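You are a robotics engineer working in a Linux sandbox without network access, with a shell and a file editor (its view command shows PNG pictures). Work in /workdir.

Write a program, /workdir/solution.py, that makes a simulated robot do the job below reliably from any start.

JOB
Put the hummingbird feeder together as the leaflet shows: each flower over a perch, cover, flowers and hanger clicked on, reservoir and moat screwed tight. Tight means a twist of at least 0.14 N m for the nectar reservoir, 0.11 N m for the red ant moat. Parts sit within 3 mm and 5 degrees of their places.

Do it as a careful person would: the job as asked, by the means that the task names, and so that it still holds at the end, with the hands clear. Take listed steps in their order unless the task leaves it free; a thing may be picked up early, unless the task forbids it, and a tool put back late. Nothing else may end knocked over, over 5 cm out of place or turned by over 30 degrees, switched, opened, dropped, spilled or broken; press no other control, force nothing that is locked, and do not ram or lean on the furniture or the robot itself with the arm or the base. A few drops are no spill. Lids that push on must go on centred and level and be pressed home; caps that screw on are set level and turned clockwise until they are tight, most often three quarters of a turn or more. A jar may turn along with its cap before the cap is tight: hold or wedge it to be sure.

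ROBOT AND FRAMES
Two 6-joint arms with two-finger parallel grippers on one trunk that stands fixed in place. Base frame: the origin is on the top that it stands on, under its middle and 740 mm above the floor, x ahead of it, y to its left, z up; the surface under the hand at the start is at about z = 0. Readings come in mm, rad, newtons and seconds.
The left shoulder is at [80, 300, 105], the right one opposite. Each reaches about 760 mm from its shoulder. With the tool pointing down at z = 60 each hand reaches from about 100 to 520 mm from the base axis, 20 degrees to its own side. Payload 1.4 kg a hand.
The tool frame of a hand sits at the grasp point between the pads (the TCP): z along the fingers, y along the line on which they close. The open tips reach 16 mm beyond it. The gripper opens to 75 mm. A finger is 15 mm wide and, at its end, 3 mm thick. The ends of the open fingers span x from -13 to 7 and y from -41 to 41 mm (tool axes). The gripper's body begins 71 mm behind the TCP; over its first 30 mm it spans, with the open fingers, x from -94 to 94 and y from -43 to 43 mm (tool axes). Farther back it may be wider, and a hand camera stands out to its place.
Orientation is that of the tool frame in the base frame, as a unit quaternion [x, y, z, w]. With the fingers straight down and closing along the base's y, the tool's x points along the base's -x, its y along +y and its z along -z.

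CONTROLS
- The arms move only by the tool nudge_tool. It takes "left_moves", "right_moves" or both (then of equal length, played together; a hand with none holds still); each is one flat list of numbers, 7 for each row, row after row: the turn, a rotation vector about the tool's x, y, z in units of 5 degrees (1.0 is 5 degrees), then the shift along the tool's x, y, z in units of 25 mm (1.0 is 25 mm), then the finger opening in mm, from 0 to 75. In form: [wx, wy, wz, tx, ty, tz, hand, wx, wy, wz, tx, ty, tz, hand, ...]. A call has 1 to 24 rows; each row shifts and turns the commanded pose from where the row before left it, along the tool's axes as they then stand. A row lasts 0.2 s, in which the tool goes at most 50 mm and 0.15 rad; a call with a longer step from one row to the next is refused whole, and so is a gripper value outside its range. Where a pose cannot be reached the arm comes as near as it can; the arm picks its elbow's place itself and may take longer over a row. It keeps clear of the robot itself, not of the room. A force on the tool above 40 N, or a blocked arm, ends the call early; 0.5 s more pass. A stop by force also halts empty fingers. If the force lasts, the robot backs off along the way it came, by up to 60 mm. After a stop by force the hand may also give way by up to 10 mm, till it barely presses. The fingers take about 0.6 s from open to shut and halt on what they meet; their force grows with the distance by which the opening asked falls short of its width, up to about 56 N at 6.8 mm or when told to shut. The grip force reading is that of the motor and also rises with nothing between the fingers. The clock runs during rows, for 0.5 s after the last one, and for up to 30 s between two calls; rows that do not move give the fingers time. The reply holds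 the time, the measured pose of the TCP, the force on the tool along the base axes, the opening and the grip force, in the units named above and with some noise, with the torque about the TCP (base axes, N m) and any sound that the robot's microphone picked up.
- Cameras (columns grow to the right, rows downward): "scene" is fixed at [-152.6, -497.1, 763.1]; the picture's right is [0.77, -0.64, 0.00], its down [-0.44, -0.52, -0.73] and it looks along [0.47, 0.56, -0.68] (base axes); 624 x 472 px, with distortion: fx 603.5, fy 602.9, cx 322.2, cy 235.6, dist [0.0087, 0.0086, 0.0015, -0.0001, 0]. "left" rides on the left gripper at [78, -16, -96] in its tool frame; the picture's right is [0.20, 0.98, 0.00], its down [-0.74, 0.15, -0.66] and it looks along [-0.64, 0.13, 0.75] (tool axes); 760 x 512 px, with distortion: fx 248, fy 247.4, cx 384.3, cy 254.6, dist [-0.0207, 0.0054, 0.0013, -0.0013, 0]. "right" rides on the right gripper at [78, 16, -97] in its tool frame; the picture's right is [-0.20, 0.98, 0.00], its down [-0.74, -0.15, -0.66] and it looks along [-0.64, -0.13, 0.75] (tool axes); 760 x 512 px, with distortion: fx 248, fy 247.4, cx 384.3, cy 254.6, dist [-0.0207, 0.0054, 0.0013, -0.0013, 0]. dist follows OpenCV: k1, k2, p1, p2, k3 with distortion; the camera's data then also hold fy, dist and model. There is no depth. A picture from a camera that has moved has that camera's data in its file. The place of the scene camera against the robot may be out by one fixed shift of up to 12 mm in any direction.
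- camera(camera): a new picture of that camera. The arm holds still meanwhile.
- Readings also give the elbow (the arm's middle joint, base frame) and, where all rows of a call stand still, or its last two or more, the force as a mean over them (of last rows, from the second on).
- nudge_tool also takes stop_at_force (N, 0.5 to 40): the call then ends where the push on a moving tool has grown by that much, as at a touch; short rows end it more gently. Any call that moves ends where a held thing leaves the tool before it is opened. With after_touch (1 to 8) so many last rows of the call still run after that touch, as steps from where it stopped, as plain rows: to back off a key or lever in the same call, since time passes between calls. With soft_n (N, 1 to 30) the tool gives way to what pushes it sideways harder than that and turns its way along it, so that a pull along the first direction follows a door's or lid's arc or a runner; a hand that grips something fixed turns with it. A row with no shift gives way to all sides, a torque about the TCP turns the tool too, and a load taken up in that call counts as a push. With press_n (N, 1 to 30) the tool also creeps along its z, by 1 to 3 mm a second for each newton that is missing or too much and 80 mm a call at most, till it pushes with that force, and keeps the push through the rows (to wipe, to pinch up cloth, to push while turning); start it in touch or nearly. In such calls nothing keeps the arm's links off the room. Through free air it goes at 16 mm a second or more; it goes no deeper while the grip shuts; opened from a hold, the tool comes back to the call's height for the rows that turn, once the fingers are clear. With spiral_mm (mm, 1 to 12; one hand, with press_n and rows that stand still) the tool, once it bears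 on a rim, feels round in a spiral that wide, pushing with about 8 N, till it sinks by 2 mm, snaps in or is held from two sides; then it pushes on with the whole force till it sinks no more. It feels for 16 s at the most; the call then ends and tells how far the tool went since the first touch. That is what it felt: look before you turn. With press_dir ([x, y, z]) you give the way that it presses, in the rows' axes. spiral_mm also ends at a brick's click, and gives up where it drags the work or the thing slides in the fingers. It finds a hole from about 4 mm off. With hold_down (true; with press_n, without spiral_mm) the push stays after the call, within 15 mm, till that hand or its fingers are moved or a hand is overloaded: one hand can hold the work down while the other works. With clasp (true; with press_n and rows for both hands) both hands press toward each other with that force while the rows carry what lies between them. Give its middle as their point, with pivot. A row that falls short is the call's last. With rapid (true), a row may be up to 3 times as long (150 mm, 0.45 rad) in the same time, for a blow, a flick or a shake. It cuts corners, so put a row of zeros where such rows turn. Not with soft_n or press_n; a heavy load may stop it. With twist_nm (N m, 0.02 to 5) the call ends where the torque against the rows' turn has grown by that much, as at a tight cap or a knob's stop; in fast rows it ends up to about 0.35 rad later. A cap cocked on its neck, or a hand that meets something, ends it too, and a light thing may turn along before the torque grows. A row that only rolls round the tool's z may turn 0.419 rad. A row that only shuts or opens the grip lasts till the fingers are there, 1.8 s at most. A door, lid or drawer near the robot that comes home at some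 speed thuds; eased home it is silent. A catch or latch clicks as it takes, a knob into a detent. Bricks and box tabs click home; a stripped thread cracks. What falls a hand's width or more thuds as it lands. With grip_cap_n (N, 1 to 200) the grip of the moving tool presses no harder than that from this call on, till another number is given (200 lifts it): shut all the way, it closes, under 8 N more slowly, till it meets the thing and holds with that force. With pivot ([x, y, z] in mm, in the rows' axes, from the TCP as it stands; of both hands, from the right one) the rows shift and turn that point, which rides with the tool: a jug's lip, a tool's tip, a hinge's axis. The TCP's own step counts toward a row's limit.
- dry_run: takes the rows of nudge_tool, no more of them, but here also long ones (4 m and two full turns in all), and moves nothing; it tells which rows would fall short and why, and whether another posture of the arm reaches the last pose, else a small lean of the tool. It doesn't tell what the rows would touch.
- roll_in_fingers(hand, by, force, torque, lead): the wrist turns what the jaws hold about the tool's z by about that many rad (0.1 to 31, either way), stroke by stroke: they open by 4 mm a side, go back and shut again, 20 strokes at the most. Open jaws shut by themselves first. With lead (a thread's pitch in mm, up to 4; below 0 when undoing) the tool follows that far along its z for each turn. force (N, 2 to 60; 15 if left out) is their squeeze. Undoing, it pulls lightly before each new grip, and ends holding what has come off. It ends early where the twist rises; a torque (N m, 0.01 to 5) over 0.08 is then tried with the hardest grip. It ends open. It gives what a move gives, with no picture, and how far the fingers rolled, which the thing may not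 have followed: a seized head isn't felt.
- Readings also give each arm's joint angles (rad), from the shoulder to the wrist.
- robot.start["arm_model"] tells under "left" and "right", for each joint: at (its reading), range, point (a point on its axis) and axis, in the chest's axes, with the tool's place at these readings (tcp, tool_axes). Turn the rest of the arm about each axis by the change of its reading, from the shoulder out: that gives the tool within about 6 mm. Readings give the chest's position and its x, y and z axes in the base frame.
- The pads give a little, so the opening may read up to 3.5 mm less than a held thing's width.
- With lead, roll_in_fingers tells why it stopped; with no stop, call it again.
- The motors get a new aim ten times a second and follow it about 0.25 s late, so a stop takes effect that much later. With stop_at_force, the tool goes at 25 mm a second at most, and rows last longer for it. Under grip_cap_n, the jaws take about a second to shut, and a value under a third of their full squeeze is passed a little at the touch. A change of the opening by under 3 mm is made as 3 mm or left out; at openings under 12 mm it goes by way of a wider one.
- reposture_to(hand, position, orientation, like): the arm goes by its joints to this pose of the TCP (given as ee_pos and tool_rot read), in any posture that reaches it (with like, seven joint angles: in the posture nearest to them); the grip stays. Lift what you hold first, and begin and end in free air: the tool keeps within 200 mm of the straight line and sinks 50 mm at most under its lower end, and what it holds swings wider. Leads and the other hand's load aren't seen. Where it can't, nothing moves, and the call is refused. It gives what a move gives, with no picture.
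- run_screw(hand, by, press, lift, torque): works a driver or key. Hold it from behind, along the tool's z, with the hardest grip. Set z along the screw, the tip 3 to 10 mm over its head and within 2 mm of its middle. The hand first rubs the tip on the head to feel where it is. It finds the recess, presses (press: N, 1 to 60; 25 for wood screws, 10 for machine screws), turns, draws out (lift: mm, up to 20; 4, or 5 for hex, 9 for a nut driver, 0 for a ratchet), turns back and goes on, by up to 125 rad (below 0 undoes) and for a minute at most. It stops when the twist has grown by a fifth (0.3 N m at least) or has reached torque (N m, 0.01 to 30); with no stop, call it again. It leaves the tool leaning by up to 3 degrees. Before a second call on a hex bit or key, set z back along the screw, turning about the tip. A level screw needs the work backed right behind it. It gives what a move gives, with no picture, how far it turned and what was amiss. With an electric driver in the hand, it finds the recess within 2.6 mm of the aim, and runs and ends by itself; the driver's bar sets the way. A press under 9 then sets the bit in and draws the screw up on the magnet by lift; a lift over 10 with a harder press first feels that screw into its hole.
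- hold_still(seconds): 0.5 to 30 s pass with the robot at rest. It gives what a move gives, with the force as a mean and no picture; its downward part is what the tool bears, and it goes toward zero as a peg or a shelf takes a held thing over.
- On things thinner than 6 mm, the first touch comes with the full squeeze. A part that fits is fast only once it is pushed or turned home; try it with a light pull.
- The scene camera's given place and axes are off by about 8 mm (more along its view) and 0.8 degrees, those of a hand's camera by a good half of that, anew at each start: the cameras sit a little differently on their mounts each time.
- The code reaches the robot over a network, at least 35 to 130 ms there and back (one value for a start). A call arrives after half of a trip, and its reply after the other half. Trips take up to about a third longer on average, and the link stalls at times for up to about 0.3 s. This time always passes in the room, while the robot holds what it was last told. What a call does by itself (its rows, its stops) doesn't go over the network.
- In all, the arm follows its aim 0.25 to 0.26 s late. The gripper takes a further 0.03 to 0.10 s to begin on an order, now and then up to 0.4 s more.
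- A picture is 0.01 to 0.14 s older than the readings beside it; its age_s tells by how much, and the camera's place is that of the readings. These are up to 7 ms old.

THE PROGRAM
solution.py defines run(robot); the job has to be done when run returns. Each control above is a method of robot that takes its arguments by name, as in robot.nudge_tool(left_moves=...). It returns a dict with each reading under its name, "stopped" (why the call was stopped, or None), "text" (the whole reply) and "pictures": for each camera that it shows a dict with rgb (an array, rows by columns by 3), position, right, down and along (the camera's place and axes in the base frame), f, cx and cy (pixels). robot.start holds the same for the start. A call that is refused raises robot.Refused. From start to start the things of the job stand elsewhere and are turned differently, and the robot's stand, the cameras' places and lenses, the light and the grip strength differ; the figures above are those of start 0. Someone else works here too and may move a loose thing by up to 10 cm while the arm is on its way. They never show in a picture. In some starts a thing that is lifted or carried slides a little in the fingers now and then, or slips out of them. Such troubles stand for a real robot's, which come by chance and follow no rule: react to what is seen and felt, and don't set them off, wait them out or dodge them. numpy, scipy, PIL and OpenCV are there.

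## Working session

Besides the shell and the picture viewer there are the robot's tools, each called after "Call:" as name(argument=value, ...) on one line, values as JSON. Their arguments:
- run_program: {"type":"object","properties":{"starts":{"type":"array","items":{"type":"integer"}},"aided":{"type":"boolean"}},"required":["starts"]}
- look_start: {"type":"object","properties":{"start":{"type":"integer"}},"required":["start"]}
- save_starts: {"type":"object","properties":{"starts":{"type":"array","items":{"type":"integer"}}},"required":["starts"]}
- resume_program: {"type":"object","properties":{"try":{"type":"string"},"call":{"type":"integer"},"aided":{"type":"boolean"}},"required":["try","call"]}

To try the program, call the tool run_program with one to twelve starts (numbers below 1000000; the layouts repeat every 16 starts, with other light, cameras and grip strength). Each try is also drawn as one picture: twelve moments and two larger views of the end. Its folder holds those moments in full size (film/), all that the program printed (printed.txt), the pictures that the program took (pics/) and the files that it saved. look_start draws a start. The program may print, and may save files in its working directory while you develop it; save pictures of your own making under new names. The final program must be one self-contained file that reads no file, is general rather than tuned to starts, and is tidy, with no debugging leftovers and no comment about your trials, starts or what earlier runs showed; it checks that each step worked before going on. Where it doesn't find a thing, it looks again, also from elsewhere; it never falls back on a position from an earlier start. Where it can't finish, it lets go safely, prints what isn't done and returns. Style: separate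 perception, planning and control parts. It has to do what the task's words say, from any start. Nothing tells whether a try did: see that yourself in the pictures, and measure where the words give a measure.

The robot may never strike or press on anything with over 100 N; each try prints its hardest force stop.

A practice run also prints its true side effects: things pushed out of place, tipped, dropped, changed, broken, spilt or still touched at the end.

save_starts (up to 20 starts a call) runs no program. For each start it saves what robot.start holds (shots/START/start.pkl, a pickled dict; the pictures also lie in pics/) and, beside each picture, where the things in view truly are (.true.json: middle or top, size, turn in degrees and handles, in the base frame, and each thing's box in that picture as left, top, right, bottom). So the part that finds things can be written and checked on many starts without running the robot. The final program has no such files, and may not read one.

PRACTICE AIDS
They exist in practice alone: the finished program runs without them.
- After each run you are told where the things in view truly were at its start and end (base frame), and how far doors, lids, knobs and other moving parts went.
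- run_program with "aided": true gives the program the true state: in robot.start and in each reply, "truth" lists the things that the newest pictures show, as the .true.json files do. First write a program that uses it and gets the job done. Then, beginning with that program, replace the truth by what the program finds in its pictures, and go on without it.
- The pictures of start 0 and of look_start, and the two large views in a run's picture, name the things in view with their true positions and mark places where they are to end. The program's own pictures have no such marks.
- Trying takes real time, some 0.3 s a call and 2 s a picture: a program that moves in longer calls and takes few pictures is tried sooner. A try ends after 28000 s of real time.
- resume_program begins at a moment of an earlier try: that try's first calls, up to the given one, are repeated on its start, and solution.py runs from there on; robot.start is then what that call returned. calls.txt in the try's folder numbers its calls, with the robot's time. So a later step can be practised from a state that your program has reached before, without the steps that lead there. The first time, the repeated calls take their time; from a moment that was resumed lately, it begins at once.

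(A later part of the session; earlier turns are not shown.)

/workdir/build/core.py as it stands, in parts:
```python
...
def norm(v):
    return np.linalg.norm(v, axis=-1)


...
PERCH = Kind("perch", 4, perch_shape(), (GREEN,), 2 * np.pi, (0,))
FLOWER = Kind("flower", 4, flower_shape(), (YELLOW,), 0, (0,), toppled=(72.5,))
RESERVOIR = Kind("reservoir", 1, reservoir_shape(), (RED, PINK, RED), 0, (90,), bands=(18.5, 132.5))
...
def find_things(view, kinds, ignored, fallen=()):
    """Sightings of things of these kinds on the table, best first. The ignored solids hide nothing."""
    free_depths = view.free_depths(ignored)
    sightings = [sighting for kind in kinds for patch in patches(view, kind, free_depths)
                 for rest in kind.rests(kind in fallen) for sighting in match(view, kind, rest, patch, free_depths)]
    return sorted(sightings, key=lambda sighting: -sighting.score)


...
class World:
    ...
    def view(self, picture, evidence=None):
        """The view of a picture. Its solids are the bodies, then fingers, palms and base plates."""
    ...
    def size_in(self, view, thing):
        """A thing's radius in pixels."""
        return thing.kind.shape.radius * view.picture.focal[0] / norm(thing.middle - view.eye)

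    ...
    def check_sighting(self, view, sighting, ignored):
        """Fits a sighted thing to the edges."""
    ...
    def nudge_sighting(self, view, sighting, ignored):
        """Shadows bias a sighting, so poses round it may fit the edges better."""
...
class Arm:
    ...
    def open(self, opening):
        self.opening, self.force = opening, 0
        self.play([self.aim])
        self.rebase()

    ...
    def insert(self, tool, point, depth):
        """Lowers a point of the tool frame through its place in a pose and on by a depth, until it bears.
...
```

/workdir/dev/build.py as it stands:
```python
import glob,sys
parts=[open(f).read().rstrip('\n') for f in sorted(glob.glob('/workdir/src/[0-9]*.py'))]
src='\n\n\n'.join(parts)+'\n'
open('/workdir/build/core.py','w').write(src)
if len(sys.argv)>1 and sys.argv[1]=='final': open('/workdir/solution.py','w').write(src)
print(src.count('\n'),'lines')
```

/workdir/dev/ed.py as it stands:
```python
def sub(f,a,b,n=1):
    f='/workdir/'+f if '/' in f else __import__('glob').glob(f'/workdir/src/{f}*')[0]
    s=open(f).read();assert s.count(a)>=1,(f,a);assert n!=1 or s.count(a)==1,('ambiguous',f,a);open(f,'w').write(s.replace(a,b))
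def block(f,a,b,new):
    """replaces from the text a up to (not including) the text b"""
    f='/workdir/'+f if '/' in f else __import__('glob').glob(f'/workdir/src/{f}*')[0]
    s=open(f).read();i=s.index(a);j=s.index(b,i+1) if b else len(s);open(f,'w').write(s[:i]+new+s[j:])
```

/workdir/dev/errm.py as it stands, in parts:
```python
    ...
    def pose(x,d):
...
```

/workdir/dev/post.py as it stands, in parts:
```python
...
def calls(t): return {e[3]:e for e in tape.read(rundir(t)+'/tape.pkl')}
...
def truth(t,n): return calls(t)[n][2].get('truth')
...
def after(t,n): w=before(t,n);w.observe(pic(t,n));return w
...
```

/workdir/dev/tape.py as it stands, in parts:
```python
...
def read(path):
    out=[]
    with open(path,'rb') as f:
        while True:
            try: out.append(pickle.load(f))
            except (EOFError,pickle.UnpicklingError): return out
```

```bash
cd /workdir; head -3 solution.py; cat dev/limit.json; grep -n "DROP\|EXP\|SETBACK" runs/060_start83/log.txt | cut -c1-170
```

```text
import sys;sys.path.insert(0,'/workdir/dev')
from harness import run
{"setbacks":8,"exp":"exp_drop.py"}
19:  38    121 DROP perch h57 v45 tilt21 -> (0, [138.0, 93.0, 10.0], 31.0, 13)
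47:  56    166 DROP perch h36 v116 tilt1 -> (0, [118.0, 113.0, 10.0], 24.0, 34)
70:  70    199 DROP perch h56 v105 tilt2 -> (0, [172.0, 92.0, 10.0], 21.0, 23)
93:  84    238 DROP perch h68 v116 tilt0 -> (0, [125.0, 106.0, 10.0], -176.0, 25)
115:  97    265 DROP perch h65 v14 tilt1 -> (0, [149.0, 100.0, 10.0], -170.0, 1)
140: 112    298 DROP perch h41 v122 tilt21 -> (0, [279.0, 123.0, 10.0], 49.0, 37)
161: 124    326 DROP perch h45 v65 tilt1 -> (0, [229.0, 99.0, 10.0], 0.0, 20)
182: 136    349 DROP perch h39 v97 tilt1 -> (0, [258.0, 130.0, 10.0], 4.0, 30)
203: 148    374 DROP perch h57 v60 tilt1 -> (0, [231.0, 97.0, 10.0], 5.0, 19)
225: 161    404 DROP perch h69 v99 tilt0 -> (0, [267.0, 120.0, 10.0], 0.0, 25)
254: 180    457 DROP perch h59 v61 tilt2 -> (0, [155.0, 15.0, 10.0], -13.0, 14)
278: 194    493 DROP perch h60 v78 tilt0 -> (0, [177.0, 0.0, 10.0], -42.0, 21)
305: 211    540 DROP perch h52 v126 tilt0 -> (0, [147.0, 36.0, 10.0], -180.0, 29)
332: 228    582 DROP perch h48 v84 tilt0 -> (0, [175.0, -21.0, 10.0], -146.0, 40)
358: 244    631 DROP perch h56 v54 tilt0 -> (0, [193.0, 3.0, 10.0], 6.0, 29)
382: 259    669 DROP perch h66 v40 tilt31 -> (0, [320.0, 50.0, 10.0], 147.0, 13)
407: 274    712 DROP perch h38 v118 tilt0 -> (0, [308.0, 80.0, 10.0], -15.0, 38)
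429: 287    741 DROP perch h43 v124 tilt1 -> (6, [288.0, 10.0, 12.0], 36.0, 36)
457: 304    785 DROP flower h47 v30 tilt11 -> (180, [343.0, 43.0, 11.0], 2.0, 95)
483: 320    821 DROP flower h63 v40 tilt22 -> (0, [239.0, 59.0, 11.0], -15.0, 11)
508: 335    860 DROP flower h49 v36 tilt0 -> (0, [240.0, 56.0, 11.0], -13.0, 10)
529: 347    886 DROP flower h55 v49 tilt0 -> (0, [260.0, 77.0, 11.0], -13.0, 21)
550: 359    910 DROP flower h42 v132 tilt0 -> (169, [256.0, 29.0, 14.0], -101.0, 32)
581: 379    966 DROP flower h39 v92 tilt1 -> (180, [224.0, 73.0, 11.0], 122.0, 17)
609: 397   1006 DROP flower h50 v134 tilt31 -> (70, [411.0, -157.0, 12.0], -97.0, 60)
637: 415   1049 DROP moat h50 v91 tilt44 -> (0, [193.0, 186.0, 20.0], 179.0, 25)
662: 430   1082 DROP moat h68 v70 tilt10 -> (0, [206.0, 227.0, 20.0], 180.0, 47)
683: 442   1107 DROP moat h52 v79 tilt11 -> (0, [198.0, 217.0, 20.0], -179.0, 38)
705: 455   1134 DROP moat h50 v105 tilt20 -> (0, [202.0, 218.0, 20.0], -166.0, 39)
731: 471   1171 DROP baffle h68 v25 tilt11 -> (0, [283.0, -256.0, 9.0], -138.0, 14)
758: 488   1206 DROP hanger h67 v136 tilt21 -> (101, [249.0, -416.0, 8.0], 123.0, 37)
```

```bash
cd /workdir; python3 - <<'E'
import sys
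sys.path.insert(0,'/workdir/dev')
from ed import *
sub('20','toppled=(72.5,))','toppled=(71, 180))')
E
python3 dev/build.py; grep -n "LOOK" runs/060_start83/log.txt | awk '$2>=300 && $2<=402' | cut -c1-140; sed -n 1,158p src/40_edges.py | sed -n 95,158p
```

```text
3090 lines
456: 304    785 LOOK right 2.5s cov7 bas6 per2 per4 per4
460: 306    792 LOOK right 3.1s cov6 bas5 per2 per4 per4
463: 308    799 LOOK right 2.0s flo8 cov7 lea per4
469: 310    805   LOOK right 0.8s han9 flo8 cov6 lea
476: 316    814  LOOK right 0.8s han9 floH[-4.7 -6.1 0.1] cov6 lea
482: 320    821 LOOK right 1.9s han9 cov6 lea bas6 per4 flo4
486: 322    826 LOOK right 2.4s han9 cov7 lea bas6 per2 per4 flo4 flo-?5
494: 325    841   LOOK left 2.5s han9 moa15 res12 baf10 dry11 cov7 lea bas6 per2 per4 per4 flo4 flo-?5
501: 331    852  LOOK left 2.4s han9 moa15 res12 baf10 dry11 cov7 lea bas6 per2 per4 per5 floH[-2.3 -3.1 0. ] flo-?5
507: 335    860 LOOK left 2.2s han10 moa15 baf10 cov7 lea bas6 per2 per4 per5 flo-?5 flo4
511: 337    865 LOOK left 2.2s han9 moa15 res12 baf10 dry11 bas6 flo9 per2 per4 per5 flo-?5 flo4
517: 339    870   LOOK left 2.5s han9 moa15 res12 baf10 dry11 cov7 lea bas6 per2 per4 per5 flo-?5 flo4
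522: 343    878  LOOK left 2.1s han10 moa15 res13 baf11 dry11 cov7 lea bas6 per2 per4 per5 flo-?5 floH[-2.4 -3.4 0.5]
528: 347    886 LOOK left 1.8s han10 moa15 res13 baf11 dry11 cov7 lea bas6 per2 per4 per5 flo-?5 flo4
532: 349    890 LOOK left 2.0s han10 moa15 res13 baf11 dry11 cov7 lea bas6 per2 per4 per5 flo-?5 flo4
538: 351    895   LOOK left 1.8s han10 baf11 cov7 lea bas6 per2 per4 per5 flo-?5 flo4
543: 355    903  LOOK left 1.8s han10 baf11 cov7 lea bas6 per2 per4 per5 flo-?5 floH[-2. -3.6 -0.6]
549: 359    910 LOOK left 2.2s han10 moa16 res14 baf11 dry12 cov7 lea bas6 per2 per4 per5 per5 flo-?5
553: 361    916 LOOK left 2.5s han10 moa16 res14 baf11 dry12 lea bas6 flo10 per5 per5 flo-?5 flo-?7
556: 363    921 LOOK left 2.3s han10 moa16 res14 baf11 dry12 lea bas6 per4 per5 flo-?5
565: 367    938   LOOK right 0.6s moa16 baf11 dry12 lea flo10 flo12 flo-?5
571: 372    947  LOOK right 0.6s moa16 res14 baf11 dry12 lea floH[-9.7 -3.6 0.3] flo12 flo-?5
580: 379    966 LOOK right 2.3s cov7 bas6 per2 per4 per5 per5 flo?8 flo-? flo-? flo-?1 flo-? flo-?
584: 381    971 LOOK right 1.7s per2 per4 per5 flo-?8 flo-? flo-? flo-?1 flo-? flo-?
587: 383    977 LOOK right 1.6s cov7 lea bas6 per2 per4 per5 per5 flo-?8 flo-? flo-? flo-? flo-?
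593: 385    984   LOOK right 0.2s bas6 flo12 flo-?8 flo-? flo-? flo-? flo-?
601: 392    994  LOOK right 0.3s bas7 floH[-11.9 -0.8  0.5] flo-?8 flo-? flo-? flo-? flo-?
608: 397   1006 LOOK right 1.0s han10 res14 baf12 dry12 bas6 per5 flo-?8 flo-? flo-? flo-? flo10
612: 399   1010 LOOK right 0.3s han10 res14 baf11 dry12 lea flo-?8 flo-? flo-? flo-? flo10
615: 401   1014 LOOK right 0.5s han10 moa16 res14 baf11 dry12 lea flo-?8 flo-? flo-? flo-? flo9
    def __len__(self):
        return len(self.points)


def trace(picture, solids, index, most=260):
    """Outline of one of the solids, with the index of the solid that shows beyond each point."""
    shape, pose = solids[index]
    front = shape.facing(inverse(pose)[:3, 3])[shape.edge_faces]
    drawn = (front[:, 0] != front[:, 1]) | (front.all(1) & shape.creases)
    ends = apply(pose, shape.vertices)[np.where(front[:, :1], shape.edges, shape.edges[:, ::-1])[drawn]]
    ends = ends[(ends[..., 2] > 15).all(1) & picture.inside(picture.pixels(ends), -250).any(1)]
    along = np.diff(picture.pixels(ends), axis=1)[:, 0]
    lengths = norm(along) + 1e-9
    spacing = max(1.5, lengths.sum() / (2 * most))
    stations = np.arange(spacing / 2, lengths.sum(), spacing)
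    edge = np.searchsorted(np.cumsum(lengths), stations)
    rest = ((np.cumsum(lengths)[edge] - stations) / lengths[edge])[:, None]
    points = ends[edge, 0] * rest + ends[edge, 1] * (1 - rest)
    normals = along[edge, ::-1] * [-1, 1] / lengths[edge, None]
    shown = picture.inside(picture.pixels(points), 7)
    points, normals = points[shown], normals[shown]
    if not len(points):
        return Outline(points, normals, np.zeros(0, int))
    steps = np.array([0.05, -0.05, 2.5, -1.0])[:, None, None] * normals / picture.focal
    depths, owners = first_hits((points[:, :2] / points[:, 2:] + steps).reshape(-1, 2), solids)
    depths, owners = depths.reshape(4, -1) - points[:, 2], owners.reshape(4, -1)
    seen = (depths[:2].max(0) > -0.6) & (owners[3] == index) & ((owners[2] == index) | (depths[2] > -1))
    return Outline(apply(inverse(pose), points), normals, owners[2])[seen]


def edge_strengths(picture, pixels, normals, contrasts, reach):
    """Strength of the colour step at each half pixel along the normals.

    A contrast is the direction in Lab of the step that is expected outward, or zero for any step.
    """
    offsets = np.arange(-reach - 1.5, reach + 1.51, 0.5)
    sideways = np.array([-1.0, 0, 1])[:, None] * (normals[:, None, None, ::-1] * [1, -1])
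    places = pixels[:, None, None] + offsets[:, None, None] * normals[:, None, None] + sideways
    colours = sample(picture.lab, places.reshape(len(pixels), -1, 2)).reshape(len(pixels), -1, 3, 3).mean(2)
    steps = (colours[:, 4:] - colours[:, :-4] + colours[:, 3:-1] - colours[:, 1:-3]) / 3
    steps[..., 0] *= np.clip(38 / (colours[..., 0].max(1, keepdims=True) + 1), 1, 2.5)  # dark on dark
    strengths = norm(steps * [0.6, 1, 1])
    expected = np.sqrt(np.maximum((steps * contrasts[:, None]).sum(2), 0) * strengths)
    return offsets[2:-2], np.where(contrasts.any(1)[:, None], expected, strengths)


def find_edges(picture, pixels, normals, contrasts, reach):
    """Offset along the normal and strength of the best edge near each pixel."""
    offsets, strengths = edge_strengths(picture, pixels, normals, contrasts, reach)
    middle = strengths[:, 1:-1]
    scores = middle * (middle >= strengths[:, :-2]) * (middle > strengths[:, 2:])
    best = (scores * np.exp(-0.5 * (offsets[1:-1] / reach) ** 2)).argmax(1) + 1
    before, peak, after = (strengths[np.arange(len(best)), best + k] for k in (-1, 0, 1))
    found = scores.max(1) > 0
    fine = np.where(found, 0.25 * (before - after) / np.minimum(before - 2 * peak + after, -1e-6), 0)
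    return offsets[best] + fine, peak * found


def edge_jacobian(picture, pose, outline):
    """How far each outline point moves along its normal for a twist of the solid."""
    points = apply(pose, outline.points)
    scaled = outline.normals * picture.focal
    gradients = np.c_[scaled, -(scaled * points[:, :2]).sum(1) / points[:, 2]] / points[:, 2:] @ pose[:3, :3]
    return np.c_[np.cross(outline.points, gradients), gradients]
```

```bash
cd /workdir; cat > dev/rests.py <<'E'
def rest_test(t,ns,show=True):
    bad=0;tot=0;sure_ok=0
    for n in ns:
        w=after(t,n);p=pic(t,n);w.bodies=[b for b in w.bodies if b.kind is not FLOWER or b.parent]
        v=w.view(p);S=[s for s in find_things(v,{FLOWER},[],{FLOWER}) if s.score>.55]
        for x in truth(t,n):
            if 'flower' not in x['name'] or x['centre'][2]>20: continue
            c=[s for s in S if norm(s.middle-x['centre'])<22];out={}
            if not c or w.size_in(v,c[0])<9: continue
            for s in c:
                s.fit=w.check_sighting(v,s,[]);w.nudge_sighting(v,s,[]);k=round(np.arccos(s.pose[2,2])/DEG)
                if k not in out or s.rating>out[k][0]: out[k]=(s.rating,s.score,s.fit.support[0],s.fit.detail[0])
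            k=max(out,key=lambda k:out[k][0]);sure=out[k][2]>.72 and out[k][0]>.7;ok=abs(k-x['tilt'])<20;tot+=1;bad+=sure and not ok;sure_ok+=sure and ok
            if show or not ok: print(n,f"px{w.size_in(v,c[0]):.0f} el{np.arcsin((v.eye[2]-11)/norm(v.eye-c[0].middle))/DEG:.0f} true{x['tilt']}",'SURE' if sure else '    ','ok ' if ok else 'BAD',{k:' '.join(f'{y:.2f}'[1:] for y in o) for k,o in sorted(out.items())})
    print('total',tot,'sure&ok',sure_ok,'sure&wrong',bad)
E
dev/pp <<'E'
exec(open('rests.py').read())
t='060_start83';ns=[n for n,e in calls(t).items() if e[0]=='camera' and 300<=n<=402]
rest_test(t,ns)
E
```

```text
304 px26 el76 true180      ok  {0: '.31 .58 .12 .23', 71: '.54 .62 .50 .49', 180: '.69 .66 .81 .60'}
306 px30 el54 true180 SURE ok  {0: '.59 .87 .43 .46', 71: '.63 .90 .53 .45', 180: '.88 .94 .85 .86'}
308 px30 el52 true180 SURE ok  {0: '.62 .89 .49 .49', 71: '.67 .92 .60 .48', 180: '.84 .95 .80 .76'}
308 px17 el26 true0 SURE ok  {0: '.93 .94 .92 .94', 71: '.67 .89 .58 .53', 180: '.56 .71 .50 .47'}
310 px29 el45 true0 SURE ok  {0: '.87 .93 .84 .83', 71: '.73 .92 .71 .57', 180: '.58 .78 .47 .47'}
320 px20 el41 true180 SURE ok  {0: '.68 .87 .57 .60', 71: '.64 .90 .55 .47', 180: '.87 .96 .86 .79'}
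320 px27 el62 true0 SURE ok  {0: '.86 .93 .82 .83', 71: '.64 .91 .61 .40', 180: '.64 .89 .58 .45'}
322 px20 el28 true180 SURE ok  {0: '.63 .82 .55 .52', 71: '.71 .90 .63 .60', 180: '.90 .97 .94 .79'}
322 px30 el46 true0 SURE ok  {0: '.89 .94 .85 .87', 71: '.73 .92 .70 .56', 180: '.57 .79 .46 .47'}
325 px22 el44 true180 SURE ok  {0: '.66 .90 .53 .56', 71: '.61 .94 .44 .46', 180: '.88 .98 .90 .78'}
325 px27 el60 true0 SURE ok  {0: '.85 .95 .83 .77', 71: '.66 .92 .63 .43', 180: '.61 .89 .54 .40'}
331 px22 el45 true180 SURE ok  {0: '.66 .91 .51 .56', 71: '.62 .94 .46 .45', 180: '.89 .98 .91 .79'}
335 px21 el49 true180 SURE ok  {0: '.67 .91 .55 .55', 71: '.71 .95 .62 .56', 180: '.89 .98 .91 .79'}
335 px23 el57 true0 SURE ok  {0: '.91 .88 .94 .89', 71: '.70 .89 .70 .52', 180: '.63 .78 .64 .48'}
337 px21 el53 true180 SURE ok  {0: '.58 .92 .44 .39', 71: '.69 .95 .65 .46', 180: '.85 .97 .84 .75'}
337 px11 el24 true0 SURE ok  {0: '.92 .83 .98 .96', 71: '.71 .79 .68 .65', 180: '.63 .64 .73 .52'}
337 px25 el72 true0 SURE ok  {0: '.85 .95 .78 .83', 71: '.61 .89 .51 .41', 180: '.61 .89 .58 .37'}
339 px22 el46 true180 SURE ok  {0: '.68 .91 .54 .59', 71: '.64 .94 .48 .48', 180: '.89 .98 .89 .79'}
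339 px27 el60 true0 SURE ok  {0: '.85 .94 .85 .77', 71: '.68 .92 .66 .47', 180: '.65 .89 .60 .44'}
343 px22 el46 true180 SURE ok  {0: '.64 .91 .50 .52', 71: '.64 .94 .49 .49', 180: '.89 .98 .91 .80'}
347 px21 el52 true180 SURE ok  {0: '.67 .92 .56 .54', 71: '.74 .96 .68 .57', 180: '.90 .98 .92 .80'}
347 px25 el72 true0 SURE ok  {0: '.85 .94 .80 .83', 71: '.60 .89 .50 .42', 180: '.57 .90 .49 .33'}
349 px22 el51 true180 SURE ok  {0: '.69 .92 .57 .56', 71: '.71 .95 .62 .57', 180: '.87 .98 .85 .78'}
349 px27 el70 true0 SURE ok  {0: '.88 .95 .85 .85', 71: '.64 .89 .54 .48', 180: '.69 .90 .68 .50'}
351 px22 el44 true180 SURE ok  {0: '.62 .90 .50 .47', 71: '.68 .94 .54 .56', 180: '.87 .98 .91 .72'}
351 px27 el61 true0 SURE ok  {0: '.86 .94 .82 .82', 71: '.68 .91 .68 .46', 180: '.63 .90 .55 .44'}
355 px21 el43 true180 SURE ok  {0: '.64 .90 .51 .52', 71: '.63 .93 .47 .48', 180: '.88 .98 .91 .75'}
359 px18 el39 true180 SURE ok  {0: '.62 .88 .50 .47', 71: '.63 .87 .54 .47', 180: '.92 .97 .95 .84'}
361 px24 el43 true180 SURE ok  {0: '.61 .84 .45 .54', 71: '.63 .87 .55 .46', 180: '.83 .96 .79 .74'}
361 px29 el54 true169      ok  {0: '.64 .88 .53 .52', 71: '.66 .92 .57 .49', 180: '.73 .91 .71 .58'}
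363 px34 el51 true180 SURE ok  {0: '.55 .80 .39 .45', 71: '.61 .85 .54 .44', 180: '.83 .87 .90 .73'}
363 px26 el37 true169 SURE ok  {0: '.60 .81 .47 .51', 71: '.63 .85 .59 .46', 180: '.81 .91 .82 .70'}
367 px15 el28 true0 SURE ok  {0: '.93 .91 .94 .93', 71: '.76 .87 .77 .65', 180: '.61 .71 .59 .52'}
367 px27 el60 true0 SURE ok  {0: '.86 .94 .82 .83', 71: '.67 .91 .66 .45', 180: '.62 .89 .56 .41'}
372 px15 el29 true0 SURE ok  {0: '.95 .92 .97 .97', 71: '.77 .88 .75 .68', 180: '.60 .71 .59 .51'}
379 px25 el56 true180 SURE ok  {0: '.63 .87 .52 .51', 71: '.73 .90 .67 .62', 180: '.88 .93 .90 .82'}
379 px28 el67 true169      ok  {0: '.58 .84 .44 .47', 71: '.56 .85 .37 .46', 180: '.72 .92 .66 .58'}
381 px30 el62 true180 SURE ok  {0: '.66 .87 .56 .57', 71: '.62 .89 .46 .52', 180: '.85 .94 .81 .80'}
383 px18 el31 true180 SURE ok  {0: '.65 .82 .58 .56', 71: '.65 .87 .57 .52', 180: '.92 .98 .93 .85'}
383 px26 el48 true180 SURE ok  {0: '.65 .88 .52 .55', 71: '.67 .91 .57 .52', 180: '.88 .96 .87 .80'}
383 px25 el45 true169 SURE ok  {0: '.62 .85 .49 .51', 71: '.67 .86 .57 .58', 180: '.77 .91 .74 .68'}
385 px27 el80 true0 SURE ok  {0: '.86 .92 .80 .86', 71: '.54 .83 .42 .36', 180: '.59 .87 .56 .34'}
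397 px22 el63 true70 SURE ok  {0: '.55 .88 .37 .41', 71: '.92 .97 .91 .87', 180: '.50 .85 .31 .34'}
399 px27 el82 true70 SURE ok  {0: '.57 .84 .45 .43', 71: '.97 .97 .98 .96', 180: '.59 .86 .52 .39'}
401 px29 el39 true70 SURE ok  {0: '.43 .76 .17 .36', 71: '.91 .96 .92 .86', 180: '.48 .85 .23 .37'}
total 45 sure&ok 42 sure&wrong 0
```

```bash
cd /workdir; sed -n 326,350p runs/058_start83/calls.txt | tr '\n' ';'; cat > solution.py <<'E'
def run(robot):
    def show(d):
        print({k:d[k] for k in d.keys() if k.startswith('right') and 'elbow' not in k or k in('clock','heard')})
    show(robot.start)
    d=robot.camera(camera='right')
    print([(t['name'][:13],t['centre'],t['yaw'],t['tilt']) for t in d['truth'] if 'flower' in t['name'] or 'cover' in t['name']])
    robot.camera(camera='left')
E
grep -c "floH-\|floH!" runs/05[679]*/log.txt | tr '\n' ' '; grep -h "floH" runs/05[679]*/log.txt | wc -l; grep -n "^CONVINCING\|^SUPPORTED\|CONVINCING =" src/*.py
```

```text
326 713.8 s camera;327 716.2 s nudge_tool;328 716.3 s camera;329 717.1 s camera;330 718.9 s nudge_tool;331 720.1 s nudge_tool;332 721.3 s nudge_tool;333 722.8 s nudge_tool;334 724.2 s nudge_tool;335 725.7 s nudge_tool;336 727.7 s nudge_tool;337 729.7 s nudge_tool;338 731.8 s nudge_tool;339 733.8 s nudge_tool;340 735.9 s nudge_tool;341 737.9 s nudge_tool;342 739.9 s nudge_tool;343 742.0 s nudge_tool;344 744.0 s nudge_tool;345 746.1 s nudge_tool;346 747.5 s nudge_tool;347 748.9 s nudge_tool;348 751.2 s nudge_tool;349 751.3 s camera;350 754.4 s nudge_tool;runs/056_start48/log.txt:0 runs/056_start49/log.txt:0 runs/056_start51/log.txt:0 runs/056_start52/log.txt:0 runs/056_start53/log.txt:0 runs/056_start55/log.txt:0 runs/056_start56/log.txt:0 runs/056_start58/log.txt:2 runs/056_start59/log.txt:1 runs/056_start60/log.txt:0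 runs/056_start62/log.txt:0 runs/056_start63/log.txt:0 runs/057_start56/log.txt:0 runs/057_start59/log.txt:2 runs/057_start65/log.txt:2 runs/057_start67/log.txt:0 runs/057_start69/log.txt:0 runs/057_start73/log.txt:0 runs/057_start75/log.txt:0 runs/057_start76/log.txt:0 runs/057_start78/log.txt:0 runs/057_start79/log.txt:0 runs/059_start83/log.txt:0 runs/059_start87/log.txt:0 334
src/50_filter.py:139:SUPPORTED, CONVINCING = 0.62, 0.7  # shares of a silhouette that lie on edges
```

Call:
resume_program(try="058_start83", call=335, aided=true)

```text
start 83: the program ran to its end; ended at 726 s after 2 calls; force stops 0; side effects: hb flower3 is still touched; picture: runs/061_start83/film.png
truly, at the start (base frame, mm): feeder basin middle [263.0, -73.0, 13.0], turned 61.0 degrees; white baffle ring middle [501.0, -208.0, 9.0], turned 172.0 degrees; green perch middle [224.0, 364.0, 10.0], turned 14.0 degrees; green perch middle [179.0, 188.0, 10.0], turned 50.0 degrees; green perch middle [401.0, -391.0, 10.0], turned 128.0 degrees; green perch middle [309.0, -529.0, 10.0], turned 42.0 degrees; feeder cover middle [407.0, 154.0, 15.0], turned 107.0 degrees; yellow flower port middle [255.0, -304.0, 11.0], turned 51.0 degrees; yellow flower port middle [177.0, -404.0, 11.0], turned 18.0 degrees; yellow flower port middle [314.0, -251.0, 11.0], turned 108.0 degrees; yellow flower port middle [481.0, -19.0, 11.0], turned -14.0 degrees; nectar reservoir middle [489.0, -365.0, 29.0], turned 84.0 degrees; red ant moat middle [623.0, -413.0, 20.0], turned 161.0 degrees; hanger middle [460.0, -89.0, 8.0], turned 117.0 degrees; drying block middle [460.0, -300.0, 13.0], turned -90.0 degrees; leaflet middle [664.0, -130.0, 133.0], turned -90.0 degrees
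truly, at the end (base frame, mm): feeder basin middle [277.0, -20.0, 13.0], turned -90.0 degrees; white baffle ring middle [277.0, -20.0, 13.0], turned 59.0 degrees; green perch middle [208.0, -89.0, 14.0], turned -135.0 degrees; green perch middle [346.0, 50.0, 14.0], turned 45.0 degrees; green perch middle [208.0, 49.0, 14.0], turned 135.0 degrees; green perch middle [347.0, -88.0, 14.0], turned -45.0 degrees; feeder cover middle [277.0, -20.0, 34.0], turned 90.0 degrees; yellow flower port middle [312.0, -54.0, 41.0], turned 7.0 degrees; yellow flower port middle [177.0, -404.0, 11.0], turned 18.0 degrees; yellow flower port middle [243.0, 15.0, 41.0], turned -83.0 degrees; yellow flower port middle [246.0, -55.0, 46.0], turned -64.0 degrees; nectar reservoir middle [489.0, -365.0, 29.0], turned 84.0 degrees; red ant moat middle [623.0, -413.0, 20.0], turned 161.0 degrees; hanger middle [460.0, -89.0, 8.0], turned 117.0 degrees; drying block middle [460.0, -300.0, 13.0], turned -90.0 degrees; leaflet middle [664.0, -130.0, 133.0], turned -90.0 degrees
{'clock': 725.7, 'right_ee_pos': [241.7, -50.7, 58.0], 'right_tool_rot': [-0.016, 0.998, 0.026, 0.047], 'right_wrist_force': [0.7, -3.4, 9.9], 'right_mean force': [1.53, -1.6, 11.12], 'right_wrist_torque': [0.01, -0.05, -0.02], 'right_grip_width': 26.6, 'right_grasp_force': 33.5, 'right_joint angles': [0.855, 0.185, 0.0, 1.881, 0.974, 1.606, 0.822], "right joints allow a turn about the tool's z of": [1.222, -1.396]}
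[('feeder cover', [277.0, -20.0, 34.0], 90.0, 0), ('yellow flower', [312.0, -54.0, 41.0], 7.0, 0), ('yellow flower', [177.0, -404.0, 11.0], 18.0, 0), ('yellow flower', [243.0, 15.0, 41.0], -83.0, 0), ('yellow flower', [246.0, -55.0, 46.0], -64.0, 15)]
```

```bash
cd /workdir; ls; ls src dev dev/versions | head -120; wc -l src/*; cat dev/limit.json; cat dev/resume.json 2>/dev/null
```

```text
build
dev
lay.py
map.py
pics
runs
shots
solution.py
src
start0
dev:
__pycache__
ba.py
base0.py
build.py
calib.py
contact.py
data.py
ed.py
eng.py
errm.py
exp_drop.py
exp_jitter.py
exp_spiral.py
final.py
fitfing.py
grasps16.py
harness.py
kin0.py
lg.sh
lib1.py
lib2.py
limit.json
mock.py
post.py
pp
prof.py
reach.py
replay.py
rests.py
resume.json
shapes.py
sheet.py
show.py
sight.py
solution_harness.py
tape.py
twist.py
versions
yaw.py

dev/versions:
055.py
057.py
058.py

src:
00_head.py
10_geometry.py
20_shapes.py
30_kinematics.py
40_edges.py
45_search.py
50_filter.py
55_world.py
60_room.py
65_grasps.py
70_control.py
80_task.py
    20 src/00_head.py
   210 src/10_geometry.py
   107 src/20_shapes.py
   141 src/30_kinematics.py
   158 src/40_edges.py
   272 src/45_search.py
   225 src/50_filter.py
   457 src/55_world.py
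   200 src/60_room.py
   408 src/65_grasps.py
   294 src/70_control.py
   576 src/80_task.py
  3068 total
{"setbacks":8,"exp":"exp_drop.py"}
{"try":"059_start83","call":27}
```

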